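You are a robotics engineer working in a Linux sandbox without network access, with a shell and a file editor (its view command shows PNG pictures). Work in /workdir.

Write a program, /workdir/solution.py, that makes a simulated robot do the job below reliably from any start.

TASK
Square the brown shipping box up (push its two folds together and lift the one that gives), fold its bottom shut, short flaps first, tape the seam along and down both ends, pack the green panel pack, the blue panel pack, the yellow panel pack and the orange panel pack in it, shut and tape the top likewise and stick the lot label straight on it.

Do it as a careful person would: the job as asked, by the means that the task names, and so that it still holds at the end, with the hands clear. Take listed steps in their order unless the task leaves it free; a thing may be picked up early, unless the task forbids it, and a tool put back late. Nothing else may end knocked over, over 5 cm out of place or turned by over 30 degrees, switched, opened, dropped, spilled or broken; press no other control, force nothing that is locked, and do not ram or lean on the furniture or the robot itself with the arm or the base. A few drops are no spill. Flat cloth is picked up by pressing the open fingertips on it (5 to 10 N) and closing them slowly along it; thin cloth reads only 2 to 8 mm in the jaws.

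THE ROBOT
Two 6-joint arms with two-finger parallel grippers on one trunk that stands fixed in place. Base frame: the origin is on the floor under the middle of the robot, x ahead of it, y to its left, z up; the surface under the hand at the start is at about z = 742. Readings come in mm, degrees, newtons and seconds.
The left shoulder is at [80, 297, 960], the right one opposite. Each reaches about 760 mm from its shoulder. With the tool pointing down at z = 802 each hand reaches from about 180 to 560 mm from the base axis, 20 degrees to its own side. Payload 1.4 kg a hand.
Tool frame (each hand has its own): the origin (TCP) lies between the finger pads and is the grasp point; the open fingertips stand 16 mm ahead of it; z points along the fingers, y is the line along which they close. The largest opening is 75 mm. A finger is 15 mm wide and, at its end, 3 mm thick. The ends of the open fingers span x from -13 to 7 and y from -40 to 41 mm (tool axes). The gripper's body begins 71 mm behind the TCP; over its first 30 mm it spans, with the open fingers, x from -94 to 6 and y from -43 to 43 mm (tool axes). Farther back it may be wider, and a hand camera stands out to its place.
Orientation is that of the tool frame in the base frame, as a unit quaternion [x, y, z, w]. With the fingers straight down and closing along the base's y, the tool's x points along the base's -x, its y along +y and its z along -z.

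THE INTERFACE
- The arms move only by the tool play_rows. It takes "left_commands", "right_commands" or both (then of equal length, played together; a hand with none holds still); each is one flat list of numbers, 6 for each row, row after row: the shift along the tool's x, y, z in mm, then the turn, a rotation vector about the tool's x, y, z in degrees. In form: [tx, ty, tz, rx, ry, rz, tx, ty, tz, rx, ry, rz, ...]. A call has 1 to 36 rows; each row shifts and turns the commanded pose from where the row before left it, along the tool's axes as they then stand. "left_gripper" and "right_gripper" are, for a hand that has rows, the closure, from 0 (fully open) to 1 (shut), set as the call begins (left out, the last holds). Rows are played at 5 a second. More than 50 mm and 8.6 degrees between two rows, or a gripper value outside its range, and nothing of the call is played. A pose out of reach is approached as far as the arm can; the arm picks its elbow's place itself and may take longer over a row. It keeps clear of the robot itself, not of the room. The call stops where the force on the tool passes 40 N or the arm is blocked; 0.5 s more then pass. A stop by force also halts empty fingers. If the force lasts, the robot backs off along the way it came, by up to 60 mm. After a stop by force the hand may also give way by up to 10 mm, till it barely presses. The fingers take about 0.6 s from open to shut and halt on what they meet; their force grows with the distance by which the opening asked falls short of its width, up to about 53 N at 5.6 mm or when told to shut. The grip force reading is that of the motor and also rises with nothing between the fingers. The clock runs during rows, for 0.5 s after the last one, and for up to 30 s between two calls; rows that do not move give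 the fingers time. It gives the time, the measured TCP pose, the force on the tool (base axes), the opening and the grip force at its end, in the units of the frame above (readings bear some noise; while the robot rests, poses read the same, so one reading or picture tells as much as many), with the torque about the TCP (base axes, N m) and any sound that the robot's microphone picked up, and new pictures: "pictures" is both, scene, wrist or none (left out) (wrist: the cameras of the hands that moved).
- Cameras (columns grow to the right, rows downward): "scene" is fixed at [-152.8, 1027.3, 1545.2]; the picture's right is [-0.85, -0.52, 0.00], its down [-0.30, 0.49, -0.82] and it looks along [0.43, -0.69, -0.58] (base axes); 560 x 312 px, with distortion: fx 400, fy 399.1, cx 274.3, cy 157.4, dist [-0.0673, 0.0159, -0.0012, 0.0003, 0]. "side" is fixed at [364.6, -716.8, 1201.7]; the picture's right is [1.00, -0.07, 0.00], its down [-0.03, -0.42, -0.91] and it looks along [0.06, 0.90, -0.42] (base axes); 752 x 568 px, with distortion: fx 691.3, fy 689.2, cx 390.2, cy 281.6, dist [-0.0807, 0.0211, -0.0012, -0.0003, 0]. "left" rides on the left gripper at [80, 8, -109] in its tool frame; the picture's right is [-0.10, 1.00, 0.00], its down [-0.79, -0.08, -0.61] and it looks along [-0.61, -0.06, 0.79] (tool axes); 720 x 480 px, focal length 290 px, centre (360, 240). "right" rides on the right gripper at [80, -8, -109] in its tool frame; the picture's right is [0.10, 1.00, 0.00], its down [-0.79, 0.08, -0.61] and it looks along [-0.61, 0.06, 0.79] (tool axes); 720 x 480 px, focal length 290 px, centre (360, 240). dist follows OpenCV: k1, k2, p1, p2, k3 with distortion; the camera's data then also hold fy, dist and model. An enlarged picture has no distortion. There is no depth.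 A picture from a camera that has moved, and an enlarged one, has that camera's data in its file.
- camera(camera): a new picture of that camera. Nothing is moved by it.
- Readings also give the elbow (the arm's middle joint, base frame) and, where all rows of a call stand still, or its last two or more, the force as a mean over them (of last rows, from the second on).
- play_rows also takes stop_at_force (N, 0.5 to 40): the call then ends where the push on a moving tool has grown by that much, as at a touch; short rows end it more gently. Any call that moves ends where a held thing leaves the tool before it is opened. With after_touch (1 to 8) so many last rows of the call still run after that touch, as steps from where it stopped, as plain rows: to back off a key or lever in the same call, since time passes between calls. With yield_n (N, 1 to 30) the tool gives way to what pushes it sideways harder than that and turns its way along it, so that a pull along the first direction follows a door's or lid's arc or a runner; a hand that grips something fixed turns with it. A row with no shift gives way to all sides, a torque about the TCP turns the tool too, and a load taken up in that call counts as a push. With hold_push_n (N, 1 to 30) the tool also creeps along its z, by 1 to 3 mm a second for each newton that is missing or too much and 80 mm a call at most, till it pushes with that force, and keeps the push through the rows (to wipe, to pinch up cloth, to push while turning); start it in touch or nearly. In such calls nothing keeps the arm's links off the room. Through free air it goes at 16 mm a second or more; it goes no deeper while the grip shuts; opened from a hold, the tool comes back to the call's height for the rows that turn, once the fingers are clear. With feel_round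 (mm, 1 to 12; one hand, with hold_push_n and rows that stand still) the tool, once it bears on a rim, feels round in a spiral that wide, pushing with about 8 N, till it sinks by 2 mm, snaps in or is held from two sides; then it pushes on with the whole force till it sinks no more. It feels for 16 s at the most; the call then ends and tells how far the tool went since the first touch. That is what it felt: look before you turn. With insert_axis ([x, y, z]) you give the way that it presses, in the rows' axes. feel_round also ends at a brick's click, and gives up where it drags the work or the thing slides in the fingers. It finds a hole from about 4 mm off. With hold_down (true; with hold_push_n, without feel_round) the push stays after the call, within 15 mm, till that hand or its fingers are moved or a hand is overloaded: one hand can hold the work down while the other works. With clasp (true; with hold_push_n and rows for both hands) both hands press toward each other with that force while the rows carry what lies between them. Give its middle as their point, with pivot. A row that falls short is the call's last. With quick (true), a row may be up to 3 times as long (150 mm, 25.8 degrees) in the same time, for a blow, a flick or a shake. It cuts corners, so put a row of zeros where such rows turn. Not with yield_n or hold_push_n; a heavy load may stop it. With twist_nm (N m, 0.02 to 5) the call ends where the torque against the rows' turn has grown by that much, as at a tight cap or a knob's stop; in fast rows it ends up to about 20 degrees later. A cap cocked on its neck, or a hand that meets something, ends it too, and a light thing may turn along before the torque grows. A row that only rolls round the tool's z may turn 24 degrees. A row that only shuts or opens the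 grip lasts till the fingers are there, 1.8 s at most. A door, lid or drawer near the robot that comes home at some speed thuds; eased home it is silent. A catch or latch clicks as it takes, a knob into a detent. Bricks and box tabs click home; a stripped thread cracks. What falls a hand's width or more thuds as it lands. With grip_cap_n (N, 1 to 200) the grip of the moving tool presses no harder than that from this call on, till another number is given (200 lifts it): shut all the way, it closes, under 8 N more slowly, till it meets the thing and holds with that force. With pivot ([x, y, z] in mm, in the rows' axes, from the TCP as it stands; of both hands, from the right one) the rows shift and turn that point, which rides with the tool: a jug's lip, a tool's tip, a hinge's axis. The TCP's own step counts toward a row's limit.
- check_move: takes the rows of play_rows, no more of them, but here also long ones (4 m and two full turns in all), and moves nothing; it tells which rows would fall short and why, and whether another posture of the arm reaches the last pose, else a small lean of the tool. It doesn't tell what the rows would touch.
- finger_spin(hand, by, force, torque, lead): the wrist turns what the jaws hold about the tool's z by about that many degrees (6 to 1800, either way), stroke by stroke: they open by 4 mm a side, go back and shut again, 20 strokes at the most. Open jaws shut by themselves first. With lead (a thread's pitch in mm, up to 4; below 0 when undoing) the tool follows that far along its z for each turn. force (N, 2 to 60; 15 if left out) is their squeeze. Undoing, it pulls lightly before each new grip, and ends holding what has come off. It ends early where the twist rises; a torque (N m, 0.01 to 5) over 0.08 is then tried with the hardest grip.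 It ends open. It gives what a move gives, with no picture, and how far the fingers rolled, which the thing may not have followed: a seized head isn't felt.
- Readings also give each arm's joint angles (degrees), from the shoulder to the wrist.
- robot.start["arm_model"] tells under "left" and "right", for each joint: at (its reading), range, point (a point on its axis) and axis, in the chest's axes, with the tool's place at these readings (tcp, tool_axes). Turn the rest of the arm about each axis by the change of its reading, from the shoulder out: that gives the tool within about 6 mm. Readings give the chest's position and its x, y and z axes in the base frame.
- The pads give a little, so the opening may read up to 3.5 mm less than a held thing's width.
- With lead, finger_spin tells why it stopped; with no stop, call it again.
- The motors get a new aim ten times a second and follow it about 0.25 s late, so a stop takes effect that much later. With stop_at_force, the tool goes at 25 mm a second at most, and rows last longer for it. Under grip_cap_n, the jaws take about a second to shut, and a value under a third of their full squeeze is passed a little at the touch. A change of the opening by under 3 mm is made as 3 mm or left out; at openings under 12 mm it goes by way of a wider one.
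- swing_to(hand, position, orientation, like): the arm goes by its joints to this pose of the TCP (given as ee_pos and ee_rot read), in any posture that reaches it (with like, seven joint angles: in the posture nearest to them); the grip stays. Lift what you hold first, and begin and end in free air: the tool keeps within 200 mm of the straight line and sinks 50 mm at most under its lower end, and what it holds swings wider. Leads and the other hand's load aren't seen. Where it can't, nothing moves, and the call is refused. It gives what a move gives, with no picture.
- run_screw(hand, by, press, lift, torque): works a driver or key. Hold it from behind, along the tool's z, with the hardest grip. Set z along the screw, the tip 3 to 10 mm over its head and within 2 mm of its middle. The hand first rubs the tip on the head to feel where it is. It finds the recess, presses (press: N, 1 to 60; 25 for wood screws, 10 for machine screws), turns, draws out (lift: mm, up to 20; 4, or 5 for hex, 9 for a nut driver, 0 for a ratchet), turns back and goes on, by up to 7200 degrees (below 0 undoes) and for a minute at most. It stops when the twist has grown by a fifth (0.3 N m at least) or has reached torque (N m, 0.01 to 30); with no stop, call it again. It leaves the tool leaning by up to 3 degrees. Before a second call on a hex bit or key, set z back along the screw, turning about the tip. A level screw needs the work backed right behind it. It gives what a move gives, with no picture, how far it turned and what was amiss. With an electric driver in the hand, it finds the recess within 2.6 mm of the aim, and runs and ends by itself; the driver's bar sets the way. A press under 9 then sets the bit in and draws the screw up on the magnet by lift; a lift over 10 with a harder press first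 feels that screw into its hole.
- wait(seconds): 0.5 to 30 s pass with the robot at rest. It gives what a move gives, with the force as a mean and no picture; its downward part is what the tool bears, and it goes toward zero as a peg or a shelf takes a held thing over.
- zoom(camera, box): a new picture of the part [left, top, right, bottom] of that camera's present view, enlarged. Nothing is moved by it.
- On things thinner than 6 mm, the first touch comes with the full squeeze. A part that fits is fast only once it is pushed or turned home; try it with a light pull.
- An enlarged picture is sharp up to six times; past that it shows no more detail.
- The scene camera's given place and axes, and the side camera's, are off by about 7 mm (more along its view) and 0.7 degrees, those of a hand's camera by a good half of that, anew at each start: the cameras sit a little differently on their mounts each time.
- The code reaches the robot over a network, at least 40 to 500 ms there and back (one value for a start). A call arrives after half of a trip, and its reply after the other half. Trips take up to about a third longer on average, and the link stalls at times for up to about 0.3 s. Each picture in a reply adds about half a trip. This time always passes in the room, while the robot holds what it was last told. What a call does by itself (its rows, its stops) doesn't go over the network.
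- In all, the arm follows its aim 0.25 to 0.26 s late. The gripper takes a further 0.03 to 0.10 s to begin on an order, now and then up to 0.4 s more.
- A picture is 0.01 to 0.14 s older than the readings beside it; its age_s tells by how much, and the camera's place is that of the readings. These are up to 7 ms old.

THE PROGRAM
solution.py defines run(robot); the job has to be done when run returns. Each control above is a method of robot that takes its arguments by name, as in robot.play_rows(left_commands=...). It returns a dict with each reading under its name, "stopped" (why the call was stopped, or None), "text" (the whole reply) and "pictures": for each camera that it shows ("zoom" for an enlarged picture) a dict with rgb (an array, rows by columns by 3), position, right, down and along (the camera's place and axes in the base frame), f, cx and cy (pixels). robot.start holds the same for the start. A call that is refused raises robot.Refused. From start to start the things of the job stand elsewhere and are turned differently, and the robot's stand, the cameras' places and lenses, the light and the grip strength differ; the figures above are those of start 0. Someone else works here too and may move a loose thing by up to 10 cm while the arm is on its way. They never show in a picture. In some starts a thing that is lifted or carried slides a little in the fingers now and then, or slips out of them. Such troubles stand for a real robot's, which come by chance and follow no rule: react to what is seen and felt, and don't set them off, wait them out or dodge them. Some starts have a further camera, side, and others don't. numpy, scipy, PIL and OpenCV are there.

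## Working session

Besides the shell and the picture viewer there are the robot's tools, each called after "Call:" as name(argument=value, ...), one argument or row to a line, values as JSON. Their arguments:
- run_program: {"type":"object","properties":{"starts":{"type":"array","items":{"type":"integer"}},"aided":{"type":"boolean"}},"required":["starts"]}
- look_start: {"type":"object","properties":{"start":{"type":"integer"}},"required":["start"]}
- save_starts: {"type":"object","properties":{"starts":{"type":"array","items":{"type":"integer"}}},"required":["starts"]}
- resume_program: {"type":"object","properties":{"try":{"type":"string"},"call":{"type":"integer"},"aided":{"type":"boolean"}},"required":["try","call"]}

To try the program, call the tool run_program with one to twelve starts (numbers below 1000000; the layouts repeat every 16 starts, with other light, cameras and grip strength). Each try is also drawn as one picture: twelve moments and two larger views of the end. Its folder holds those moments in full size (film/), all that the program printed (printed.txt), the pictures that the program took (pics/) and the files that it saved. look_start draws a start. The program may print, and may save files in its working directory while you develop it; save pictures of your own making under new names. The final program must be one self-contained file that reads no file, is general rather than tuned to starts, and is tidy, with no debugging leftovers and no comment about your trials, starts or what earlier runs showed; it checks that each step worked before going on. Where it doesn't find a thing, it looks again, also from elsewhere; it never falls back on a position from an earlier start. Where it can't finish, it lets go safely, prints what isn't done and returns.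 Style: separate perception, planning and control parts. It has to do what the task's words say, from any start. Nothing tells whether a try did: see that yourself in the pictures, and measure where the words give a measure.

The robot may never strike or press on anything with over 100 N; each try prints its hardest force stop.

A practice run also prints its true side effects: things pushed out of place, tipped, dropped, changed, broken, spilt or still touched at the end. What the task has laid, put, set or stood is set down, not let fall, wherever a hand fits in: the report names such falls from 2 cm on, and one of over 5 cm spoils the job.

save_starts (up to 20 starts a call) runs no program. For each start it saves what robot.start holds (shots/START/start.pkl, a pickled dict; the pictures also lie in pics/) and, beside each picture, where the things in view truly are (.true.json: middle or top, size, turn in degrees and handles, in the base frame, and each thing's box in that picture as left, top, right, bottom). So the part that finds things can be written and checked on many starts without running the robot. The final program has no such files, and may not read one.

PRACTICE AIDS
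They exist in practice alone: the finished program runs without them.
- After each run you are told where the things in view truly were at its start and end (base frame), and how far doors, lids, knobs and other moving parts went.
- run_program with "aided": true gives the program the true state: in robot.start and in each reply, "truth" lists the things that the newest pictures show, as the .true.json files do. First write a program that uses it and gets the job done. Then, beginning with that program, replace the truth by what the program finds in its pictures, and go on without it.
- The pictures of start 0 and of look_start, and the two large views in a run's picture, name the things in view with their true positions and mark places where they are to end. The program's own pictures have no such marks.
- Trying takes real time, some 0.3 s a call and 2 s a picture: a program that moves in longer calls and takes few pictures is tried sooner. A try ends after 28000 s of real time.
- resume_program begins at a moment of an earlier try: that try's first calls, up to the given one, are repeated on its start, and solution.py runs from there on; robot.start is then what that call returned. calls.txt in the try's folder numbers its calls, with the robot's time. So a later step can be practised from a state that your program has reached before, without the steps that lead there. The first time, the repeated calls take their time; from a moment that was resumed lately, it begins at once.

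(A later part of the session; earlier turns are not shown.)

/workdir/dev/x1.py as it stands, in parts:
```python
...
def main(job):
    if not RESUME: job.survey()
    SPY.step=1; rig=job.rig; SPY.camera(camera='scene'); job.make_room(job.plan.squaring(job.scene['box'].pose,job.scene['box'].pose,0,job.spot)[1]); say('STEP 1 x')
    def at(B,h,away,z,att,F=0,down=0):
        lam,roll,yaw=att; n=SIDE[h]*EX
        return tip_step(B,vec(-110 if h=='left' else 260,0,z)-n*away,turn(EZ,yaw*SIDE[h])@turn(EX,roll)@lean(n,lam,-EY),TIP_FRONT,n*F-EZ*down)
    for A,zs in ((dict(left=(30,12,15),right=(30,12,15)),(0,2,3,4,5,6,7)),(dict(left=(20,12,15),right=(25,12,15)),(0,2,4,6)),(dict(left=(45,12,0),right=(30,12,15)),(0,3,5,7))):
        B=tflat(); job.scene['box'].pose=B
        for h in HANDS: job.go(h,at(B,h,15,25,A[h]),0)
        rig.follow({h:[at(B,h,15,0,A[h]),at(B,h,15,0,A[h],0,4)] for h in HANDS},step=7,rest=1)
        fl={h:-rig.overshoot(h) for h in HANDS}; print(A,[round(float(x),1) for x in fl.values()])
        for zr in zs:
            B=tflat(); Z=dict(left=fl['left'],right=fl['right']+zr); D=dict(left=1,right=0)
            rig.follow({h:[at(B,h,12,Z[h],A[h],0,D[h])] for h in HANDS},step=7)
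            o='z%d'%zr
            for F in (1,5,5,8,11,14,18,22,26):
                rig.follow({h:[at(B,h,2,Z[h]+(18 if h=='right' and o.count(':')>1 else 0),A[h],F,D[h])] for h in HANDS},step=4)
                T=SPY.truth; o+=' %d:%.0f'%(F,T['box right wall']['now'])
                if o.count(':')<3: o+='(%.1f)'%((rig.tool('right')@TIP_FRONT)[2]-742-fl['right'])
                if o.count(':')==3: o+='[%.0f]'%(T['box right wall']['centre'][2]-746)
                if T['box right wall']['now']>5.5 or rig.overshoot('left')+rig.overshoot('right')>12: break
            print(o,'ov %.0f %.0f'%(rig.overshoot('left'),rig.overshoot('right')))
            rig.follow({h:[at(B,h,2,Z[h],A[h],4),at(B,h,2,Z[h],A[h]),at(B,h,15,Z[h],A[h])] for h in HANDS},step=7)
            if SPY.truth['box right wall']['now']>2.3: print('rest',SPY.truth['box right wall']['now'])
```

```bash
cd /workdir && cat src/30_view.py src/45_fitting.py src/47_scene.py; cat dev/harness.py build.py; ls dev old runs | head -120
```

```text
# ======================================================================================
# Perception: pictures
# ======================================================================================


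class View:
    """A hand camera's picture, placed where that camera truly was; `screens` are spheres that may hide the scene."""

    def __init__(self, picture, arm, q, opening, torques, screens):
        self.rgb, self.arm, self.q, self.opening, self.torques = picture['rgb'], arm, q, opening, torques
        self.f, self.centre = picture['f'], vec(picture['cx'], picture['cy']) - .5
        self.read = Pose(picture['position'], axes(picture['along'], picture['right']))
        self.screens, self.outlines = screens, {}
        self.place()

    def place(self):
        """Applies the arm's present calibration."""
        self.tool = self.arm.correction(self.q, self.torques) @ self.read @ CAMERA_MOUNT[self.arm.hand].inv()
        self.pose = self.tool @ self.arm.mount()

    def project(self, points):
        """Pixels and depths of points."""
        d = (np.asarray(points, float) - self.pose.p) @ self.pose.R
        return self.centre + self.f * d[..., :2] / np.maximum(d[..., 2:], 1), d[..., 2]

    def rays(self, pixels):
        xy = (np.asarray(pixels, float) - self.centre) / self.f
        d = np.concatenate([xy, np.ones_like(xy[..., :1])], -1) @ self.pose.R.T
        return d / np.linalg.norm(d, axis=-1, keepdims=True)

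    def sample(self, image, points):
        """An image's values at the places where these points show; 0 outside the picture."""
        pixels, depths = self.project(points)
        return map_coordinates(image, np.moveaxis(pixels, -1, 0)[::-1], np.float32, order=1) * (depths > 20)

    @cached_property
    def clear(self):
        """Mask of the pixels that the robot itself does not cover."""
        mask = np.ones(self.rgb.shape[:2], np.uint8)
        finger = np.array([(11, -2, 19), (11, 7, 19), (-14, -2, 19), (-14, 7, 19),
                           (-94, -2, -66), (9, -2, -66), (9, 26, -66), (-94, 26, -66)]) + EY * self.opening / 2
        for part in (finger, finger * (1, -1, 1), cuboid((106, 104, 65), (-43, 0, -92.5))):
            pixels = self.project(self.tool @ part)[0]
            cv2.fillConvexPoly(mask, cv2.convexHull(np.clip(pixels, -9000, 9000).astype(np.int32)), 0)
        offsets = self.screens[:, :3] - self.pose.p
        tangents = np.sqrt(np.maximum((offsets ** 2).sum(1) - (self.screens[:, 3] + 8) ** 2, 0))
        pixels = np.dstack(np.meshgrid(np.arange(3, mask.shape[1], 6), np.arange(3, mask.shape[0], 6)))
        return mask * cv2.resize((self.rays(pixels) @ offsets.T < tangents).all(2).astype(np.uint8), mask.shape[::-1])

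    @cached_property
    def tints(self):
        """Logarithms of red over green, of green over blue, and of green over the gripper's grey."""
        light = np.log(cv2.GaussianBlur(self.rgb, (3, 3), .6) / self.arm.grey + .07).astype(np.float32)
        return light[..., 0] - light[..., 1], light[..., 1] - light[..., 2], light[..., 1]

    @cached_property
    def masks(self):
        """The pixels of each colour."""
        a, b, light = self.tints
        table = (a < -.22) & (b > -.02) & (b < .4)
        neutral = (np.abs(a) < .14) & (np.abs(b) < .15)
        masks = {'table': table, 'grey': neutral & (light < 1.05), 'white': neutral & (light >= 1.05),
                 'green': table & (light > np.median(light[table]) + .17) if table.any() else table,
                 'card': (a > .07) & (a < .34) & (b > .17) & (b < .56), 'red': (a > .55) & (b < .4),
                 'orange': (a > .28) & (a < .85) & (b >= .5), 'yellow': (a > -.2) & (a <= .28) & (b >= .56),
                 'blue': (a < -.3) & (b < -.17), 'dark': (light < -.9) | neutral & (light < 0)}
        masks = {name: mask.astype(np.uint8) for name, mask in masks.items()}
        masks['card'] = cv2.morphologyEx(masks['card'], cv2.MORPH_CLOSE, np.ones((3, 3)))
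        labels = cv2.morphologyEx(masks['white'], cv2.MORPH_CLOSE, np.ones((3, 3)))
        cv2.drawContours(masks['white'], cv2.findContours(labels, cv2.RETR_EXTERNAL, cv2.CHAIN_APPROX_NONE)[0], -1, 1, -1)
        return {name: cv2.medianBlur(mask, 3) for name, mask in masks.items()}

    def known(self, colour):
        """Mask of the pixels that tell whether a thing of this colour is there, and not behind another."""
        hiding = ('red', 'orange', 'yellow', 'blue') if colour == 'card' else ('card',) if colour in PACK_COLOURS else ()
        hidden = sum((self.masks[name] for name in hiding), np.zeros_like(self.clear))
        return self.clear * (cv2.dilate(cv2.erode(hidden, np.ones((3, 3))), np.ones((7, 7))) == 0)

    def outline(self, colour):
        """Each pixel's distance outside this colour's outline, and the mask of the pixels that count."""
        if colour not in self.outlines:
            mask, known = self.masks[colour], self.known(colour)
            outside, inside = (np.minimum(cv2.distanceTransform(1 - side * known, cv2.DIST_L2, 5), 500) for side in (mask, 1 - mask))
            distance = cv2.GaussianBlur(outside - inside + mask - np.float32(.5), (3, 3), .8)
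            self.outlines[colour] = distance, cv2.erode(known, np.ones((7, 7)), borderValue=0)
        return self.outlines[colour]


# ======================================================================================
# Perception: fitting shapes to coloured outlines
# ======================================================================================

ON_TABLE = vec(60, 60, 1.5, 0, 0, 30)       # how far a thing may have shifted and turned, in its own axes
IN_FINGERS = vec(12, 1, 6, 1, 8, 1)
OUTLINE_TOLERANCE = 3.0


class Sighting:
    """A fitted pose and joints, the share and length of the outline that agree with them, and their uncertainty."""

    def __init__(self, pose, joints, share, length, doubt):
        self.pose, self.joints, self.share, self.length, self.doubt = pose, joints, share, length, doubt

    def sound(self, share=.6, doubt=3.0):
        return self.share >= share and self.doubt <= doubt


def outline_samples(view, parts, known):
    """Points on the visible outline of a union of convex parts: their weights on the corners, and the mm that each stands for."""
    pixels, depths = view.project(np.vstack(parts))
    starts = np.cumsum([0] + [len(part) for part in parts])
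    hulls = [start + cv2.convexHull(pixels[start:end].astype(np.float32), returnPoints=False)[:, 0]
             for start, end in zip(starts, starts[1:]) if depths[start:end].min() > 10]
    covered = np.zeros_like(known)
    weights, lengths = [np.zeros((0, len(pixels)))], []
    for hull in hulls:
        cv2.fillConvexPoly(covered, np.round(np.clip(pixels[hull], -9000, 9000)).astype(np.int32), 1)
        for i, j in zip(hull, np.roll(hull, 1)):
            length = np.linalg.norm(pixels[i] - pixels[j]) * np.sqrt(depths[i] * depths[j]) / view.f
            count = int(np.clip(length / 7, 1, 16))
            part = (np.arange(count) + .5) / count
            weights.append(np.zeros((count, len(pixels))))
            weights[-1][:, i], weights[-1][:, j] = part, 1 - part
            lengths += [length / count] * count
    weights = np.vstack(weights)
    seen = view.sample(known * (1 - cv2.erode(covered, np.ones((5, 5)))), weights @ np.vstack(parts)) > .9
    return weights[seen], np.array(lengths)[seen]


def fit_shape(shape, views, guess, spread=ON_TABLE, scales=(25, 15, 8, 5, 3, 2, 1.5, 1.5)):
    """Moves a shape from a guessed pose until its outlines lie on those in the views."""
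    spreads = np.r_[spread, shape.spreads]
    basis = np.diag(spreads)[spreads > 0]

    def placed(state):
        change = state @ basis
        pose, joints = guess @ Pose(change[:3], from_rotvec(change[3:6])), shape.joints + change[6:]
        return pose, joints, {colour: [pose @ part for part in parts] for colour, parts in shape.layers(*joints).items()}

    state, probe = np.zeros(len(basis)), np.diag(.4 / spreads[spreads > 0])
    for scale in scales:
        variants = [placed(state + change)[2] for change in np.vstack([0 * state, probe])]
        misses, lengths = [], []
        for colour, parts in variants[0].items():
            corners = np.array([np.vstack(variant[colour]) for variant in variants])
            for view in views:
                distance, known = view.outline(colour)
                weights, length = outline_samples(view, parts, known)
                misses.append(view.sample(distance, weights @ corners) * view.project(weights @ corners[0])[1] / view.f)
                lengths.append(length)
        misses, lengths = np.hstack(misses), np.concatenate(lengths)
        slopes = (misses[1:] - misses[0]) / np.diag(probe)[:, None]
        weighted = slopes * lengths / 30 / (1 + (misses[0] / scale) ** 2) ** 2 / (scale / 1.5) ** 2
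        covariance = np.linalg.inv(weighted @ slopes.T + np.eye(len(state)))
        state = state - covariance @ (weighted @ misses[0] + state)
    agreeing = lengths @ (np.abs(misses[0]) < OUTLINE_TOLERANCE)
    doubt = np.sqrt(np.diag(basis.T @ covariance @ basis)[:6].max())
    return Sighting(*placed(state)[:2], agreeing / max(lengths.sum(), 1), agreeing, doubt)


class Chart:
    """A top view of the table's reachable part, as a grid of cells."""

    CELL, ORIGIN, CELLS = 4.0, vec(80, -900), (200, 450)

    @classmethod
    def points(cls, z):
        cells = np.moveaxis(np.indices(cls.CELLS), 0, -1)
        return np.dstack([cls.ORIGIN + cls.CELL * cells, np.full(cls.CELLS, z)])

    @classmethod
    def votes(cls, views, colour, z):
        """For each cell at this height, from -1 to 1, how far the views agree that it has this colour."""
        points = cls.points(z)
        total, count = 0, .3
        for view in views:
            known = view.known(colour)
            total += view.sample(known * (2 * view.masks[colour].astype(np.float32) - 1), points)
            count += view.sample(known, points)
        return total / count


def likely_poses(shape, views, z, yaws, count=3):
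    """The places on the table where a shape's top view matches the colours best."""
    layers = shape.layers(*shape.joints)
    reach = int(max(np.linalg.norm(np.vstack(parts)[:, :2], axis=1).max() for parts in layers.values()) / Chart.CELL) + 5
    scores = np.zeros((len(yaws),) + Chart.CELLS, np.float32)
    for colour, parts in layers.items():
        votes = Chart.votes(views, colour, z + parts[0][:, 2].max())
        for score, yaw in zip(scores, yaws):
            inside = np.zeros((2 * reach + 1,) * 2, np.float32)
            for part in parts:
                cells = (flat_pose((0, 0, 0), yaw) @ part)[:, 1::-1] / Chart.CELL + reach
                cv2.fillConvexPoly(inside, cv2.convexHull(np.round(cells).astype(np.int32)), 1)
            rim = cv2.dilate(inside, np.ones((7, 7))) - inside
            score += cv2.filter2D(votes, -1, inside / inside.sum() - rim / rim.sum(), borderType=cv2.BORDER_CONSTANT)
    poses = []
    for _ in range(count):
        k, i, j = np.unravel_index(scores.argmax(), scores.shape)
        poses.append(flat_pose((*(Chart.ORIGIN + Chart.CELL * vec(i, j)), z), yaws[k]))
        scores[:, max(i - 6, 0):i + 7, max(j - 6, 0):j + 7] = -9
    return poses


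def best_sighting(sightings):
    return max(sightings, key=lambda s: s.share * min(1, 3 / s.doubt) * s.length ** .2)


def search_shape(shape, views, z, yaws):
    """Finds a shape anywhere on the table."""
    return best_sighting([fit_shape(shape, views, pose) for pose in likely_poses(shape, views, z, yaws)])


# ======================================================================================
# Perception: the table and what lies on it
# ======================================================================================

SURVEY_POSTURES = [[-15, -8, 103, 85, 90, -15], [-15, 10, 87, 70, 88, -10], [35, 16, 80, 82, 90, 22], [40, -6, 103, 84, 90, 40]]
FURNITURE = [Block(Pose((500, 0, TABLE_Z - 100)), (1400, 2400, 200)), Block(Pose((0, 0, 860)), (300, 860, 100))]
NOT_YET_SEEN = [Block(Pose((615, 0, 885), turn(EY, CARD_LEAN)), (12, 1460, 340)), Block(Pose((500, 0, 790)), (700, 1400, 100))]


class Scene(dict):
    """The loose things by name, the table's outline and the fixed obstacles."""

    def __init__(self):
        super().__init__((thing.name, thing) for thing in (sleeve(), tape_gun(), lot_label(), *map(pack, PACK_COLOURS)))
        self.fixed, self.table = FURNITURE + NOT_YET_SEEN, None

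    def put(self, thing, pose):
        self[thing.name], thing.pose = thing, pose
        return thing

    def blocks(self, *without):
        return self.fixed + [block for name, thing in self.items() if thing.pose and name not in without for block in thing.blocks()]

    def inset(self, points):
        """How far the outermost of these points lies inside the table's edge."""
        return min(cv2.pointPolygonTest(self.table, (float(x), float(y)), True) for x, y, *_ in points)


def find_card(points):
    """The leaning instruction card, as the plane that most of the scene points above the table lie on."""
    points = points[(points[:, 2] > TABLE_Z + 20) & (points[:, 2] < TABLE_Z + 300) & (np.abs(points[:, 1]) < 600)]
    most, card = 0, None
    for yaw in range(-35, 36):
        R = turn(EZ, yaw) @ turn(EY, CARD_LEAN)
        depth, across, _ = (points @ R).T
        near = np.abs(depth - np.arange(-100, 500, 3)[:, None]) < 5
        on = near[near.sum(1).argmax()]
        if on.sum() > most:
            middle = R @ vec(depth[on].mean(), np.percentile(across[on], (2, 98)).mean(), 0)
            most, card = on.sum(), Pose(middle + R[:, 2] * (TABLE_Z - middle[2]) / R[2, 2], R)
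    if most < 30:
        raise Failure('the instruction card is not found')
    return Block(card, (60, CARD_WIDTH + 30, CARD_HEIGHT), (28, 0, CARD_HEIGHT / 2))


def find_table(views):
    """The outline of the table top, as a convex polygon."""
    green = cv2.morphologyEx((Chart.votes(views, 'table', TABLE_Z) > .2).astype(np.uint8), cv2.MORPH_OPEN, np.ones((3, 3)))
    count, labels = cv2.connectedComponents(green)
    pieces = [Chart.points(0)[labels == k][:, :2] for k in range(1, count)]
    pieces = [piece for piece in pieces if len(piece) > 100 and np.abs(piece[:, 1]).min() < 500]
    if not pieces:
        raise Failure('the table is not found')
    return cv2.convexHull(np.vstack(pieces).astype(np.float32))[:, 0]


def recognise(thing, views):
    """Looks for a thing where it was, then anywhere, and for a pack also fallen over; gives it and its sighting, or None."""
    if thing.pose:
        sighting = fit_shape(thing.shape, views, at_height(thing.pose, thing.z))
        if sighting.sound(.7):
            return thing, sighting
    found = []
    for form in [pack(thing.name, size) for size in PACK_SIZES] if thing.name in PACK_COLOURS else [thing]:
        found.append((form, search_shape(form.shape, views, form.z, form.yaws)))
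        if found[-1][1].sound(.8):
            break
    return max((item for item in found if item[1].sound()), key=lambda item: item[1].share, default=None)


def height_error(scene, views):
    """By how much the calibrated arms see the things on the table too high."""
    free = ON_TABLE + (0, 0, 5, 0, 0, 0)
    return float(np.median([fit_shape(thing.shape, views, thing.pose, free).pose.p[2] - thing.z for thing in scene.values()]))




# ---------------------------------------------------------------- development harness
import pickle, time, traceback, io, sys, zlib
np.set_printoptions(precision=1, suppress=True, linewidth=200)
class _P(pickle.Pickler):
    def persistent_id(s,o):
        if isinstance(o,Spy): return '<robot>'
        if isinstance(o,dict) and 'left_ee_pos' in o: return '<reading>'
        if isinstance(o,View): return '<view>'
        n=getattr(o,'__name__',None) if callable(o) else None
        return n if n and globals().get(n) is o else None
def freeze(o):
    f=io.BytesIO(); _P(f).dump(o); return zlib.compress(f.getvalue())
def thaw(b,spy=None,reading=None):
    class U(pickle.Unpickler):
        def persistent_load(s,n): return spy if n=='<robot>' else reading if n=='<reading>' else None if n=='<view>' else globals()[n]
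    return U(io.BytesIO(zlib.decompress(b))).load()
class Spy:
    def __init__(s,robot):
        s.r=robot; s.start=robot.start; s.Refused=robot.Refused; s.n=0; s.log=[]; s.truth={}; s.cpu=time.process_time(); s.job=None
        if RESUME: s.n=RESUME['n']; s.truth=RESUME['truth']
        s.note(robot.start,'start',{})
    def note(s,r,what,kw):
        for t in r.get('truth') or []:
            k=t['name'].replace('brown shipping ','')
            if s.truth.get(k)!=t: s.truth[k]=t
        e={k:v for k,v in {**(s.job.rig.reading if s.job and what in('camera','zoom') else {}),**r}.items() if k not in('truth','pictures','text','arm_model') and 'chest' not in k}
        f=sys._getframe(); where=[]
        while f:
            if f.f_globals is globals() and f.f_code.co_name not in('note','f','run','persist','play','follow','move','sweep','<lambda>','w','<module>','<listcomp>'): where.append(f.f_code.co_name)
            f=f.f_back
        e.update(n=s.n,what=what,truth=dict(s.truth),fresh=[t['name'].replace('brown shipping ','') for t in r.get('truth') or []],args={k:(len(v)//6 if 'commands' in k else v) for k,v in kw.items()},where=where[::-1],say=[],views=[])
        s.log.append(e)
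    def snap(s):
        if s.job: s.log[-1].update(job=freeze(s.job),step=s.step)
    def __getattr__(s,name):
        def f(**kw):
            cpu=time.process_time()-s.cpu
            if 'job' not in s.log[-1]: s.snap()
            r=getattr(s.r,name)(**kw); s.n+=1; s.note(r,name,kw); s.log[-1]['cpu']=cpu; s.cpu=time.process_time()
            return r
        return f
def say(*a): SPY.log[-1]['say'].append(' '.join(str(round(x,2) if isinstance(x,float) else x) for x in a))
def _tap(owner,name,after):
    old=owner[name] if isinstance(owner,dict) else getattr(owner,name)
    def w(*a,**k):
        r=old(*a,**k); after(r,*a,**k); return r
    owner.__setitem__(name,w) if isinstance(owner,dict) else setattr(owner,name,w)
def _keep(r,v,picture,arm,q,opening,torques=0,screens=()):
    if type(SPY.r).__name__=='Mock': return
    jpg=cv2.imencode('.jpg',v.rgb,[cv2.IMWRITE_JPEG_QUALITY,93,cv2.IMWRITE_JPEG_SAMPLING_FACTOR,cv2.IMWRITE_JPEG_SAMPLING_FACTOR_444])[1]
    SPY.log[-1]['views'].append(dict(picture=dict(picture,rgb=jpg),hand=arm.hand,q=q,opening=opening,torques=torques,screens=np.float32(screens)))
def _print(*a): say('PRINT',*a); sys.stdout.write('[%d] %s\n'%(SPY.n,' '.join(map(str,a))[:130]))
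def run(robot):
    global SPY, print
    SPY=spy=Spy(robot); print=_print
    _tap(View,'__init__',_keep)
    if robot.start.get('truth'): _tap(Rig,'look',lambda r,*a:spy.step and spy.camera(camera='scene'))
    _tap(globals(),'recognise',lambda r,t,*a,**k:say('see',t.name,*((r[1].pose.p,round(r[1].pose.yaw,1),r[1].joints,'share',float(r[1].share),'doubt',float(r[1].doubt)) if r else('NOT FOUND',))))
    _tap(globals(),'need',lambda r,c,score,what,*a:say('need',what,float(score)))
    _tap(Rig,'overshoot',lambda r,g,h:say('overshoot',h,float(r)))
    _tap(Worker,'check_load',lambda r,w,h:say('load',r.grip.p,to_rotvec(r.grip.R@DOWN.T)))
    job=thaw(RESUME['job'],spy,dict(RESUME['read'],text='')) if RESUME else Job(spy)
    spy.job=job; steps=job.steps(); spy.step=FIRST if FIRST is not None else RESUME['step'] if RESUME else 0
    try:
        if 'main' in globals(): return main(job)
        while spy.step<min(len(steps),LAST+1):
            say('STEP',spy.step,steps[spy.step][0]); spy.snap()
            job.persist(steps[spy.step][1]); spy.step+=1
        spy.snap()
        if spy.step==len(steps): job.finish()
        print('reached step',spy.step,'t',job.rig.reading['time'])
    except Exception as e:
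        say(traceback.format_exc()[-1500:] if not isinstance(e,Failure) else '')
        print('EXC step',spy.step,repr(e)[:100]); print([f'{f.name}:{f.lineno}' for f in traceback.extract_tb(e.__traceback__)][-5:])
        if type(robot).__name__=='Mock' and not isinstance(e,Failure): raise
    finally:
        if 'job' not in spy.log[-1]: spy.snap()
        pickle.dump(spy.log,open('log.pkl','wb'))
#!/usr/bin/env python3
# build.py final | [RUN_START:CALL | RUN_START@STEP ...] [first=N] [last=N] [extra files]
import sys,glob,pickle,os
src=''.join(open(f).read() for f in sorted(glob.glob('/workdir/src/*.py')))
out=os.environ.get('OUT','/workdir/solution.py')
if sys.argv[1:]!=['final']:
    opt=dict(first=None,last=99); R=None; extra=''
    for a in sys.argv[1:]:
        if '=' in a: opt[a.split('=')[0]]=int(a.split('=')[1])
        elif a.endswith('.py'): extra+=open(a).read()
        else:
            run,k=a.replace('@',':').split(':'); run,_,st=run.partition('_'); d=glob.glob(f'/workdir/runs/{int(run):03d}_start{st or "*"}')[0]
            log=pickle.load(open(d+'/log.pkl','rb'))
            e=[x for x in log if (any(s.startswith(f'STEP {k} ') for s in x['say']) or x is log[-1] if '@' in a else x['n']==int(k))][0]
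            R=dict(n=e['n'],truth=e['truth'],job=e['job'],step=e['step'],read={k:v for k,v in e.items() if k.startswith(('left','right','time','stopped'))})
            print('resume',os.path.basename(d),'call',e['n'],'step',e['step'])
    src+='\nimport pickle\nRESUME=pickle.loads(%r)\nFIRST,LAST=%r,%r\n'%(pickle.dumps(R),opt['first'],opt['last'])+open('/workdir/dev/harness.py').read()+extra
compile(src,'solution.py','exec'); open(out,'w').write(src)
dev:
cal1.py
e1.py
e10.py
e11.py
e12.py
e13.py
e14.py
e15.py
e16.py
e17.py
e18.py
e19.py
e2.py
e20.py
e21.py
e22.py
e23.py
e24.py
e25.py
e26.py
e27.py
e28.py
e29.py
e3.py
e30.py
e31.py
e32.py
e33.py
e34.py
e35.py
e36.py
e37.py
e38.py
e39.py
e4.py
e40.py
e5.py
e6.py
e7.py
e8.py
e9.py
harness.py
lib0.py
x1.py

old:
harness1.py
lib1.py
src1

runs:
002_start0
003_start0
004_start0
005_start0
006_start0
007_start0
007_start5
009_start0
010_start0
011_start0
012_start0
013_start0
014_start0
015_start0
016_start0
017_start0
018_start0
019_start0
020_start0
021_start0
022_start16
022_start32
023_start16
023_start32
024_start9
025_start0
026_start0
027_start0
028_start0
029_start0
030_start0
031_start0
032_start0
033_start0
034_start0
035_start0
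036_start0
037_start0
038_start0
039_start0
040_start0
041_start0
042_start0
043_start0
044_start0
045_start0
046_start0
047_start0
048_start0
049_start0
050_start0
051_start0
052_start0
053_start0
054_start0
055_start0
056_start0
057_start0
058_start0
059_start0
060_start17
060_start18
060_start19
060_start20
060_start21
060_start22
060_start23
060_start24
```

```bash
cd /workdir && for r in 003 004 005 006 009 010 011; do echo "== $r"; head -c 1300 runs/${r}_start0/printed.txt; done; grep -l "stop\|lift" dev/e[1-9].py; cat tools/tr.py; python3 tools/tr.py 63 32 72 81 -a -h
```

```text
== 003
0.6 0.8 None [271.4, -19.7, 954.3] [-0.001, 1.0, 0.003, -0.002] [0.3, 0.4, 0.6] [47.5, 23.8, 0.0, 81.5, 74.5, 89.7, 47.4] 75.0
time: 0.8
left_ee_pos: [299.3, 255.8, 996.0]
left_ee_rot: [0.0, 1.0, 0.005, -0.009]
left_force: [0.5, -0.1, -0.2]
left_mean force: [-0.09, -0.34, 0.15]
left_moment: [0.02, 0.05, 0.05]
left_width: 75.0
left_grasp_force: 0.0
left_joint angles: [9.1, 4.2, 0.0, 96.9, 80.0, 90.4, 9.2]
left_elbow: [98.9, 294.1, 1222.8]
right_ee_pos: [271.4, -19.7, 954.3]
right_ee_rot: [-0.001, 1.0, 0.003, -0.002]
right_force: [0.3, 0.4, 0.6]
right_mean force: [-0.06, 0.02, 0.21]
right_moment: [-0.01, 0.0, 0.02]
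right_width: 75.0
right_grasp_force: 0.1
right_joint angles: [47.5, 23.8, 0.0, 81.5, 74.5, 89.7, 47.4]
right_elbow: [145.1, -206.9, 1202.0]
right joints allow a turn about the tool's z of: [70.0, -170.0]
chest position: [-0.1, -0.1, 959.9]
chest axes: [[1.0, 0.0, 0.0], [0.0, 1.0, 0.0], [0.0, 0.0, 1.0]] ['stopped', 'text', 'time', 'left_ee_pos', 'left_ee_rot', 'left_force', 'left_mean force', 'left_moment', 'left_width', 'left_grasp_force', 'left_joint angles', 'left_elbow', 'right_ee_pos', 'right_ee_rot', 'right_force', 'right_mean force', 'right_moment', 'right_width', 'right_grasp_force', 'right_joint angles', 'right_elbow', "right joints allow a turn about the tool's == 004
  UNREACH right 3 4 [ 560. -340.  870.] [-4.2 74.  13.8 92.2 90.  -4.2]
  UNREACH right 0 13 [ 558.5 -340.8  870. ] [ -3.7  74.   13.8  92.3  90.  -10.7]
  UNREACH right 12 26 [ 540. -350.  900.] [-5.5 70.4 13.8 95.8 90.  -5.5]
{'name': 'red tape gun', 'centre': [452.0, -332.0, 769.0], 'size': [307.0, 125.0, 58.0], 'yaw': 6.0, 'tilt': 0, 'foot_top_z': [740.0, 798.0], 'handles': [[361.0, -359.0, 769.0]]}
== 005
[10] t=18.6 above | l [440.  240.8 780.9] lag[-0.6 -0.8 -1.6] F[-0.6 -0.5  1. ] w0.0 | r [ 412.6 -177.   783.8] lag[-2.3  0.9 -2.3] F[1.3 0.9 0.3] w0.0
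  STOP 11 stopped in row 6 (left hand): the force on the tool changed by as much as was asked; the commanded pose now lies on the row's line, as far along as the tool got
[11] t=20.4  | l [439.  240.5 763.9] lag[ 0.4 -0.5  0.1] F[-0.3 -0.2  0.2] w0.0 | r [ 412.5 -176.4  784. ] lag[-2.2  0.3 -2.5] F[0.3 0.6 0.5] w0.0
  STOP 12 stopped in row 6 (right hand): the force on the tool changed by as much as was asked; the commanded pose now lies on the row's line, as far along as the tool got
[12] t=22.5  | l [439.  240.4 763.9] lag[ 0.4 -0.4  0.1] F[0.5 0.1 0.2] w0.0 | r [ 412.6 -175.9  769.7] lag[-2.3 -0.2  0.1] F[ 0.8 -0.9  0.1] w0.0
9.75 13.25
[14] t=25.0 pinch | l [439.9 234.3 762.4] lag[-1.5 -9.3 -3.4] F[0.4 2.9 2.8] w0.0 | r [ 412.6 -149.2  770. ] lag[-0.2  3.1  0.8] F[-2.3 -2.   0.6] w0.0
     {'back B': 0, 'right B': 0, 'back wall': 178, 'right wall': 2, 'front B': 0, 'left B': 0, 'left wall': 2, 'back T': 0, 'left T': 0, 'front T': 0} [[430.0, 115.0, 744.0], -94.0, 0]
[17] t=27.0 10 | l [439.9 234.4 762.6] lag[-1.5 -9.4 -3.6] F[-0.2  3.   2.2] w0.0 | r [ 410.5 -148.4  776.5] lag[2.1 4.3 6.4] F[-0.3 -0.5 -0.1] w0.0
     {'back B'== 006
[27] t=41.7 release | l [440.2 234.6 762.6] lag[-1.8 -9.6 -3.6] F[0.7 4.6 5.4] w0.0 | r [ 415.1 -140.4  890.6] lag[-2.3 -0.8  3.9] F[ 1.6 -1.   0.4] w0.0
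     {'back B': 0, 'right B': 0, 'back wall': 153, 'right wall': 27, 'front B': 0, 'left B': 0, 'left wall': 27, 'back T': 0, 'left T': 0, 'front T': 0, 'right T': 0} [[430.0, 114.0, 744.0], -95.0, 0]
[29] t=43.2 free | l [440.2 234.6 762.6] lag[-1.8 -9.6 -3.6] F[0.4 4.8 6.3] w0.0 | r [ 415.1 -150.7  830.9] lag[-2.7 -2.4 -1.4] F[-0.1 -0.4  1.8] w0.0
     {'back B': 0, 'right B': 0, 'back wall': 153, 'right wall': 27, 'front B': 0, 'left B': 0, 'left wall': 27, 'back T': 0, 'left T': 0, 'front T': 0, 'right T': 0} [[430.0, 114.0, 744.0], -95.0, 0]
[31] t=44.5 tilt | l [442.  235.  763.7] lag[-2.6 -1.7 -3.8] F[-1.3 -0.8  0.7] w0.0 | r [ 415.3 -151.2  831.2] lag[-2.9 -1.9 -1.7] F[0.  0.4 0.5] w0.0
     {'back B': 0, 'right B': 0, 'back wall': 153, 'right wall': 27, 'front B': 0, 'left B': 0, 'left wall': 27, 'back T': 0, 'left T': 0, 'front T': 0, 'right T': 0} [[429.0, 112.0, 744.0], -95.0, 0]
[33] t=48.3 95 | l [441.9 241.4 763.8] lag[-2.5 -8.1 -3.9] F[0.6 4.5 1.9] w0.0 | r [427.5  14.2 914.5] lag[ -4.1 -10.3 -32.7] F[-0.9 -1.7  6.5] w0.0
     {'back B': 0, 'right B': 0, 'back wall': 83, 'right wall': 97, 'front B': 0, 'left B': == 009
  SOUND 1 left_grasp_force: 39
  SOUND 2 left_grasp_force: 38
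[2] t=3.5 above | l [440.2 240.2 780.2] lag[-0.7  0.8 -1.9] F[-1.7 -1.2  1.3] w0.0 | r [ 410.5 -172.9  783.5] lag[ 0.  -0.2 -2. ] F[ 1.3 -0.3  1.4] w0.0
  STOP 3 stopped in row 9 (left hand): the force on the tool changed by as much as was asked; the commanded pose now li
  SOUND 3 left_grasp_force: 38
[3] t=6.0  | l [438.9 241.1 751.7] lag[ 0.6 -0.1 -0. ] F[ 0.8 -0.1  0.5] w0.0 | r [ 410.6 -172.4  783.9] lag[ 0.  -0.6 -2.4] F[-0.1  0.4  0.2] w0.0
  STOP 4 stopped in row 7 (right hand): the force on the tool changed by as much as was asked; the commanded pose now l
  SOUND 4 left_grasp_force: 38
[4] t=8.0  | l [439.1 240.6 751.6] lag[0.5 0.4 0.1] F[ 0.5  0.2 -0.1] w0.0 | r [ 411.  -172.1  762.5] lag[-0.5 -1.  -1. ] F[ 0.  -0.5  0.2] w0.0
tip z [np.float64(740.2886547601626), np.float64(748.0312172042132)]
  SOUND 5 left_grasp_force: 38
[5] t=10.1 pinch | l [437.8 233.4 751. ] lag[ 0.7 -7.4  2.3] F[-3.7  1.2  1.4] w0.0 | r [ 411.5 -153.9  761. ] lag[0.9 7.8 0.5] F[-0.5 -2.1  0.5] w0.0
   [6]  bB0 fB0 lB0 rB-0 bT0 fT0 lT0 bw178 lw2 rw2 [430.0, 114.0, 745.0] -94.0 1
  SOUND 7 left_grasp_force: 38
[8] t=13.0 25 | l [437.9 233.4 751.2] lag[ 0.5 -7.4  2.1] F[0.1 3.4 0.9] w0.0 | r [ 409.9 -150.1  805.7] lag[ 3.4 15.5 10.3] F[== 010
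  STOP 3 stopped in row 8 (left hand): the force on the tool changed by as much as was asked; the commanded pose now li
  STOP 4 stopped in row 7 (right hand): the force on the tool changed by as much as was asked; the commanded pose now l
tip z [np.float64(741.1013162902659), np.float64(747.4759419242919)]
[5] t=10.0 pinch | l [436.  233.4 752. ] lag[ 0.1 -7.2  1.1] F[-0.2  3.2  1. ] w0.0 | r [ 411.2 -154.3  761. ] lag[1.3 8.2 0.5] F[-1.4 -2.4 -0.4] w0.0
[7] t=17.1 80 | l [436.1 233.6 751.9] lag[ 0.1 -7.5  1.2] F[1.1 4.2 2.7] w0.0 | r [418.2 -43.2 900.7] lag[  1.8   5.2 -10.2] F[-1.7 -3.6  3.7] w0.0
   [7]  bB-0 fB0 lB-0 rB-0 bT-0 fT0 lT-0 rT-0 bw102 lw78 rw78 [429.0, 112.0, 745.0] -95.0 1
[9] t=20.6 shift | l [444.  150.8 753.4] lag[-14.8 -24.4   2.7] F[-0.3  6.2 -0.7] w0.0 | r [ 413.5 -140.   895.4] lag[-0.5  2.2 -4.9] F[-0.3 -3.8  4.6] w0.0
   [9]  bB-0 fB0 lB-0 rB-0 bT-0 fT0 lT-0 rT-0 bw110 lw70 rw70 [435.0, 33.0, 745.0] -98.0 1
   [11]  bB-0 fB0 lB-0 rB-0 bT0 fT0 lT0 rT-0 bw79 lw101 rw101 [431.0, 24.0, 747.0] -98.0 2
[15] t=31.1 147 | l [332.2 327.2 899.8] lag[-2.1  2.9  0.3] F[ 1.3 -0.1 -0.7] w0.0 | r [427.9  -0.7 859.8] lag[ -5.9  -9.5 -34.5] F[-1.6 -2.6  8.6] w0.0
   [15]  bB0 fB0 lB-0 rB0 bT0 fT0 lT-0 rT0 bw45 lw102 rw135 [428.0, 16.0, 744.0] -95.0 0
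[17] t=34.2 back | == 011
[17] t=33.0 more | l [332.1 327.1 899.9] lag[-2.   3.   0.2] F[ 0.4 -0.1 -0.1] w0.0 | r [428.2  -0.6 858.2] lag[ -7.  -17.5 -47.8] F[-1.3 -4.8 12.7] w0.0
   [17]  bB0 fB0 lB-0 rB0 bT0 fT0 lT-0 rT0 bw45 lw102 rw135 [428.0, 17.0, 744.0] -95.0 0
   [19]  bB0 fB0 lB-0 rB0 bT0 fT0 lT-0 rT0 bw45 lw102 rw135 [428.0, 17.0, 744.0] -95.0 0
[21] t=43.8 back | l [332.1 327.1 899.9] lag[-2.   3.   0.2] F[ 0.5 -0.1 -0.3] w0.0 | r [418.4 -70.3 933.5] lag[ 1.9 -1.5  5.9] F[ 1.5  0.6 -1.1] w0.0
   [21]  bB0 fB0 lB-0 rB0 bT0 fT0 lT-0 rT0 bw88 lw92 rw92 [426.0, 37.0, 744.0] -95.0 0
   [23] free bB0 fB0 lB-0 rB0 bT0 fT0 lT-0 rT0 bw88 lw92 rw92 [426.0, 37.0, 744.0] -95.0 0
   [27]  bB0 fB0 lB-0 rB0 bT0 fT0 lT-0 rT0 bw88 lw92 rw92 [426.0, 37.0, 744.0] -95.0 0
[29] t=60.1 clasp | l [445.2 165.8 818.2] lag[ -8.5 -12.4   0.4] F[ 1.6  4.8 -1.7] w75.0 | r [418.4 -91.8 812.1] lag[-2.1 12.4  6.5] F[ 0.1 -3.7 -1. ] w74.8
   [29]  bB0 fB0 lB-0 rB0 bT0 fT0 lT-0 rT0 bw90 lw90 rw90 [427.0, 39.0, 744.0] -96.0 0
[31] t=63.5 lift | l [389.9 123.3 906. ] lag[-9.5 -6.4 -1.5] F[1.3 2.  0.6] w74.9 | r [ 378.7 -126.2  890.9] lag[ 1.7  9.3 13.6] F[-0.4 -2.  -2.9] w74.9
   [31]  bB0 fB0 lB-0 rB0 bT0 fT0 lT-0 rT0 bw112 lw68 rw68 [409.0, 36.0, 751.0] -94.0 4
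  UNREACH left 15 16 [385.6 123.2 918.3] [  7.3  45.5  76.1  88.7  dev/e2.py
dev/e4.py
dev/e5.py
dev/e6.py
#!/usr/bin/env python3
# tr.py RUN START [from [to]] [-a] [-t name,name]: trace of a run (RUN 0 = dry); default only calls with news
import sys,glob,pickle,numpy as np
a=[x for x in sys.argv[1:]]; allc='-a' in a; names=[]
if '-t' in a: i=a.index('-t'); names=a[i+1].split(','); del a[i:i+2]
hands='-h' in a
a=[x for x in a if x[0]!='-']
d=glob.glob(('/tmp/dry' if int(a[0])==0 else '/workdir/runs')+f'/{int(a[0]):03d}_start{a[1]}')[0]; L=pickle.load(open(d+'/log.pkl','rb'))
def num(x,end=0):
    if x[0]!='@': return int(x)
    return next((e['n'] for e in L if any(s.startswith(f'STEP {int(x[1:])+end} ') for s in e['say'])),9999)
lo=num(a[2]) if len(a)>2 else 0; hi=num(a[3],1) if len(a)>3 else 9999
def box(T):
    if 'box' not in T: return ''
    g=lambda n:'%.0f'%T['box '+n]['now'] if 'box '+n in T else '?'
    b=T['box']; o='box(%.0f,%.0f,%.0f)y%.0f t%.0f'%(*b['centre'],b['yaw'],b['tilt'])
    if 'box back wall' in T and b['tilt']>45: o='mid(%.0f,%.0f,%.0f)y%.0f t%.0f'%(*(np.add(b['centre'],T['box back wall']['centre'])/2),b['yaw'],b['tilt'])
    return o+' w'+g('right wall')+' B'+'/'.join(g(s+' bottom flap') for s in('left','right','front','back'))+' T'+'/'.join(g(s+' top flap') for s in('left','right','front','back'))
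def thing(T,n): return ' '.join('%s(%.0f,%.0f,%.0f)y%.0f t%.0f'%(n,*(t.get('handles') or [t['centre']])[0],t['yaw'],t['tilt']) for k,t in T.items() if n in k and 'yaw' in t and 'centre' in t)
last=None
for e in L:
    if not lo<=e['n']<=hi: continue
    st=' '.join(box(e['truth']) if n=='box' else thing(e['truth'],n) for n in names or ['box'])
    snd=[f'{k}:{str(v)[:70]}' for k,v in e.items() if 'sound' in k or 'reach' in k or k=='stopped' and v]
    say=[s for s in e['say'] if allc or not s.startswith('need look')]
    if allc or st!=last or snd or say or e.get('cpu',0)>8:
        h=' '.join('%s%s F%s w%s'%(k[0],np.round(e[k+'_ee_pos']).astype(int).tolist(),np.round(e[k+'_force']).astype(int).tolist(),e[k+'_width']) for k in('left','right') if k+'_commands' in e['args']).replace(', ',',') if hands else ''
        print(e['n'],'%.0fs'%e.get('time',0),'>'.join(e['where'][-3:]),''.join(k[0].upper() for k in e['args'] if 'commands' in k),'cpu%.0f'%e['cpu'] if e.get('cpu',0)>2 else '',h,st if st!=last else '',*snd)
        for s in say: print('      ',s)
    last=st
72 142s main LR  l[442,230,760] F[-1,1,0] w0.0 r[413,-180,767] F[0,1,1] w0.0 box(430,98,744)y-94 t0 w2 B0/-0/0/0 T0/-0/0/0
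73 143s main LR  l[440,225,758] F[0,0,0] w0.0 r[412,-186,767] F[0,0,0] w0.0 
74 145s main LR  l[440,213,757] F[0,1,1] w0.0 r[410,-174,768] F[0,-2,0] w0.0 box(429,93,744)y-94 t0 w2 B0/-0/0/0 T0/-0/0/0
       overshoot left 0.21
       overshoot right 2.17
75 146s main LR  l[438,211,757] F[-1,5,1] w0.0 r[410,-173,769] F[1,-4,-1] w0.0 
       overshoot left 0.39
       overshoot right 2.02
76 148s main LR  l[438,212,757] F[1,4,0] w0.0 r[410,-172,785] F[-1,-2,-3] w0.0 box(429,93,749)y-94 t2 w2 B0/-0/0/0 T0/-0/0/0
       overshoot left 0.22
       overshoot right 2.27
77 150s main LR  l[438,211,757] F[-1,8,0] w0.0 r[410,-171,787] F[-2,-7,0] w0.0 box(429,93,749)y-94 t3 w2 B0/-0/0/0 T0/-0/0/0
       overshoot left 0.2
       overshoot right 2.95
78 151s main LR  l[437,210,757] F[0,11,1] w0.0 r[411,-170,788] F[0,-11,-1] w0.0 box(429,93,750)y-93 t3 w2 B0/-0/0/0 T0/-0/0/0
       overshoot left 0.06
       overshoot right 3.06
79 153s main LR  l[436,210,758] F[1,15,1] w0.0 r[411,-170,789] F[0,-14,1] w0.0 
       overshoot left 0.15
       overshoot right 3.24
80 154s main LR  l[435,209,758] F[-1,17,2] w0.0 r[412,-169,791] F[-2,-17,1] w0.0 
       overshoot left -0.03
       overshoot right 3.26
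81 157s main LR  l[425,183,762] F[-1,3,0] w0.0 r[414,-200,777] F[1,-5,-1] w0.0 box(420,64,746)y-91 t1 w6 B-0/-0/0/-0 T-0/0/0/0 stopped:stopped in row 5 (left hand): the force on the tool passed its limit a
       
       PRINT EXC step 1 Setback('the left hand stopped short (stopped in row 5 (left hand): the force on the tool passed its
       PRINT ['run:2181', 'main:2213', 'follow:1538', 'play:1497']
```

```bash
cd /workdir && cat dev/e2.py; grep -v STOP runs/005_start0/printed.txt | sed -e "s/{'back B.*'right wall': \([0-9]*\).*} /rw \1 /" | cut -c1-200; cat dev/e4.py | head -30;  grep -v "STOP\|SOUND" runs/009_start0/printed.txt | head -12
```

```text
def boxframe(b):
    t=b.truth['box']; a=np.radians(t['yaw']); O=V(t['centre'][0],t['centre'][1],742)
    return O,V(np.cos(a),np.sin(a),0),V(-np.sin(a),np.cos(a),0)
def run(robot):
    b=Bot(robot)
    O,u,v=boxframe(b)
    b.swing('right',V(500,-380,880),rot(EZ,90)@DOWN)
    b.mv('right',(V(560,-290,850),rot(EZ,90)@DOWN),pictures='wrist')
    b.zoom_at('right',V(590,-345,790),40) if 0 else None
    c=b.log[-1]['pictures']['right']; uu,vv,z=project(c,V(590,-345,790)); b.zoom('right',[uu-105,max(0,vv-70),uu+105,max(0,vv-70)+140])
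    b.mv('right',(V(480,-330,880),rot(EZ,-90)@DOWN))
    b.mv('right',(V(560,-350,860),rot(EZ,-100)@DOWN),pictures='wrist')
    c=b.log[-1]['pictures']['right']; uu,vv,z=project(c,V(590,-345,780)); b.zoom('right',[uu-105,max(0,vv-70),uu+105,max(0,vv-70)+140])
    b.mv('right',(V(480,-330,880),DOWN))
    Rr=orient(-EZ*np.cos(np.radians(25))-u*np.sin(np.radians(25)),-v)
    Rl=orient(-EZ*np.cos(np.radians(40))+u*np.sin(np.radians(40)),-v)
    b.swing('left',*tip(O-u*125+EZ*100,Rl))
    b.swing('right',*tip(O+u*275+EZ*100,Rr))
    b.go(tip(O-u*125+EZ*25,Rl),tip(O+u*275+EZ*25,Rr),lg=1,rg=1); b.show('above')
    b.mv('left',tip(O-u*125-EZ*15,Rl),step=5,stop_at_force=4); b.show()
    b.mv('right',tip(O+u*275-EZ*15,Rr),step=5,stop_at_force=4); b.show()
    zl=b.cmd['left'][0][2]+16*Rl[2,2]-742; zr=b.cmd['right'][0][2]+16*Rr[2,2]-742; print(zl,zr)
    b.zoom_at('side',O+u*260,80)
    b.go(tip(O-u*110+EZ*(zl-5),Rl),tip(O+u*245+EZ*(zr+1),Rr),step=4,pictures='both'); b.show('pinch'); b.angles()
    b.zoom_at('side',O+u*260,80)
    H=O+u*110+EZ*3
    def arc(a,r=135): return tip(H+r*(u*np.cos(np.radians(a))+EZ*np.sin(np.radians(a))),Rr)
    a0=0
    for a in (10,25,45,70,90):
        b.play(right=[arc(x) for x in np.arange(a0+2.5,a+.1,2.5)],pictures='scene'); b.cam('side'); b.show(a); b.angles(); a0=a
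    b.by('right',u*60,step=6); b.cam('side'); b.show('release'); b.angles()
    b.call('wait',seconds=5); b.cam('side'); b.angles()
    b.save()
[10] t=18.6 above | l [440.  240.8 780.9] lag[-0.6 -0.8 -1.6] F[-0.6 -0.5  1. ] w0.0 | r [ 412.6 -177.   783.8] lag[-2.3  0.9 -2.3] F[1.3 0.9 0.3] w0.0
[11] t=20.4  | l [439.  240.5 763.9] lag[ 0.4 -0.5  0.1] F[-0.3 -0.2  0.2] w0.0 | r [ 412.5 -176.4  784. ] lag[-2.2  0.3 -2.5] F[0.3 0.6 0.5] w0.0
[12] t=22.5  | l [439.  240.4 763.9] lag[ 0.4 -0.4  0.1] F[0.5 0.1 0.2] w0.0 | r [ 412.6 -175.9  769.7] lag[-2.3 -0.2  0.1] F[ 0.8 -0.9  0.1] w0.0
9.75 13.25
[14] t=25.0 pinch | l [439.9 234.3 762.4] lag[-1.5 -9.3 -3.4] F[0.4 2.9 2.8] w0.0 | r [ 412.6 -149.2  770. ] lag[-0.2  3.1  0.8] F[-2.3 -2.   0.6] w0.0
     rw 2 [[430.0, 115.0, 744.0], -94.0, 0]
[17] t=27.0 10 | l [439.9 234.4 762.6] lag[-1.5 -9.4 -3.6] F[-0.2  3.   2.2] w0.0 | r [ 410.5 -148.4  776.5] lag[2.1 4.3 6.4] F[-0.3 -0.5 -0.1] w0.0
     rw 2 [[430.0, 115.0, 746.0], -94.0, 1]
[19] t=29.2 25 | l [439.9 234.4 762.5] lag[-1.5 -9.4 -3.5] F[0.5 2.3 3. ] w0.0 | r [ 410.9 -144.8  807.6] lag[ 2.4 11.3  9. ] F[-1.3 -3.4 -1.4] w0.0
     rw 2 [[430.0, 115.0, 755.0], -94.0, 6]
[21] t=31.7 45 | l [439.9 234.5 762.5] lag[-1.5 -9.5 -3.5] F[1.  4.1 3.1] w0.0 | r [ 411.5 -135.2  841.4] lag[ 3.7 28.5 13.6] F[-1.  -5.3  1.6] w0.0
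     rw 2 [[430.0, 117.0, 765.0], -94.0, 11]
[23] t=34.8 70 | l [440.  234.5 762.4] lag[-1.6 -9.5 -3.4] F[0.7 3.6 3.7] w0.0 | r [415.6 -86.5 882.2] lag[ 3.  29.   4.2] F[-3.4 -6.7  2. ] w0.0
     rw 52 [[430.0, 114.0, 744.0], -94.0, 0]
[25] t=37.3 90 | l [440.  234.4 762.5] lag[-1.6 -9.4 -3.5] F[1.1 2.5 3.1] w0.0 | r [420.8 -22.7 912.8] lag[  1.1  11.2 -18.3] F[-0.9 -3.1  5.6] w0.0
     rw 81 [[431.0, 113.0, 745.0], -94.0, 1]
[27] t=40.3 release | l [440.  234.4 762.5] lag[-1.6 -9.4 -3.5] F[-0.3  5.8  5.1] w0.0 | r [417.2 -73.3 895.1] lag[ 0.5  2.  -0.6] F[ 1.3 -0.9  1.1] w0.0
     rw 60 [[431.0, 114.0, 744.0], -94.0, 0]
     rw 60 [[431.0, 114.0, 744.0], -94.0, 0]
def main(g):
    g.known(); B=g.flat(); O=B.p; u,v=B.R[:,0],B.R[:,1]
    Rl=lean(u,45,-v)
    R=lambda t: lean(-u,t,-v)
    g.jump(left=tip(O-u*125+EZ*100,Rl),right=tip(O+u*272+EZ*120,R(25)),grips={'left':1,'right':1})
    g.follow({'left':[tip(O-u*125+EZ*25,Rl)],'right':[tip(O+u*272+EZ*25,R(25))]}); g.show('above')
    g.move('left',tip(O-u*125-EZ*15,Rl),step=5,stop_at_force=4); g.show()
    g.move('right',tip(O+u*272-EZ*15,R(25)),step=5,stop_at_force=4); g.show()
    print('tip z',[(g.tool(h)@(0,0,16))[2] for h in HANDS])
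    g.follow({'left':[tip(O-u*110+EZ*0,Rl)],'right':[tip(O+u*245+EZ*5,R(25))]},step=4); g.show('pinch'); g.cam(); g.state()
    H=O+u*110+EZ*3
    def arc(a,r=135): return tip(H+r*(u*cosd(a)+EZ*sind(a)),R(25+min(a,90)/6))
    a0=0
    for a in (25,70,105):
        g.move('right',*[arc(x) for x in np.arange(a0+2.5,a+.1,2.5)]); g.cam(); g.show(a); g.state(); a0=a
    g.move('right',arc(105,125),step=3); g.cam(); g.show('down'); g.state()
    g.shift('left',-u*20+EZ*6,step=4); g.cam(); g.show('left away'); g.state()
    g.shift('left',-u*110+EZ*110); g.cam(); g.state()
    for a in (120,135,147):
        g.move('right',*[arc(x,125) for x in np.arange(a0+3,a+.1,3)]); g.cam(); g.show(a); g.state(); a0=a
    g.move('right',*[arc(x,130) for x in np.arange(144,75,-3)]); g.cam(); g.show('back'); g.state()
[2] t=3.5 above | l [440.2 240.2 780.2] lag[-0.7  0.8 -1.9] F[-1.7 -1.2  1.3] w0.0 | r [ 410.5 -172.9  783.5] lag[ 0.  -0.2 -2. ] F[ 1.3 -0.3  1.4] w0.0
[3] t=6.0  | l [438.9 241.1 751.7] lag[ 0.6 -0.1 -0. ] F[ 0.8 -0.1  0.5] w0.0 | r [ 410.6 -172.4  783.9] lag[ 0.  -0.6 -2.4] F[-0.1  0.4  0.2] w0.0
[4] t=8.0  | l [439.1 240.6 751.6] lag[0.5 0.4 0.1] F[ 0.5  0.2 -0.1] w0.0 | r [ 411.  -172.1  762.5] lag[-0.5 -1.  -1. ] F[ 0.  -0.5  0.2] w0.0
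tip z [np.float64(740.2886547601626), np.float64(748.0312172042132)]
[5] t=10.1 pinch | l [437.8 233.4 751. ] lag[ 0.7 -7.4  2.3] F[-3.7  1.2  1.4] w0.0 | r [ 411.5 -153.9  761. ] lag[0.9 7.8 0.5] F[-0.5 -2.1  0.5] w0.0
   [6]  bB0 fB0 lB0 rB-0 bT0 fT0 lT0 bw178 lw2 rw2 [430.0, 114.0, 745.0] -94.0 1
[8] t=13.0 25 | l [437.9 233.4 751.2] lag[ 0.5 -7.4  2.1] F[0.1 3.4 0.9] w0.0 | r [ 409.9 -150.1  805.7] lag[ 3.4 15.5 10.3] F[ 0.5 -3.  -0.4] w0.0
   [8]  bB0 fB0 lB0 rB-0 bT0 fT0 lT0 rT-0 bw178 lw2 rw2 [429.0, 114.0, 756.0] -95.0 7
[10] t=17.5 70 | l [438.  233.9 751.2] lag[ 0.5 -7.9  2.1] F[-0.9  3.6  1.7] w0.0 | r [416.6 -73.6 888.3] lag[ 1.9 13.2 -3.6] F[-0.3 -6.2  4.3] w0.0
   [10]  bB0 fB0 lB0 rB-0 bT0 fT0 lT0 rT-0 bw117 lw63 rw63 [429.0, 114.0, 744.0] -94.0 0
[12] t=21.2 105 | l [437.9 233.8 751.2] lag[ 0.5 -7.8  2.1] F[-0.2  2.1  1.4] w0.0 | r [425.4  22.1 901.4] lag[ -1.3  -2.3 -13.8] F[-1.5 -1.7  2.1] w0.0
   [12]  bB0 fB0 lB0 rB-0 bT0 fT0 lT0 rT-0 bw77 lw103 rw103 [429.0, 114.0, 745.0] -94.0 1
```

```bash
cd /workdir && python3 - <<'E'
s=open('dev/x1.py').read()
s=s.replace("((dict(left=(30,12,15),right=(30,12,15)),(0,2,3,4,5,6,7)),(dict(left=(20,12,15),right=(25,12,15)),(0,2,4,6)),(dict(left=(45,12,0),right=(30,12,15)),(0,3,5,7)))","((dict(left=(30,12,15),right=(30,12,15)),(3,4.5,6,7.5,9)),(dict(left=(45,12,15),right=(30,12,15)),(3,4.5,6,7.5)))")
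s=s.replace("(1,5,5,8,11,14,18,22,26)","(1,4,4,6,8,10,13)")
open('dev/x1.py','w').write(s)
E
./build.py 62_32@1 dev/x1.py
```

```text
resume 062_start32 call 57 step 1
```

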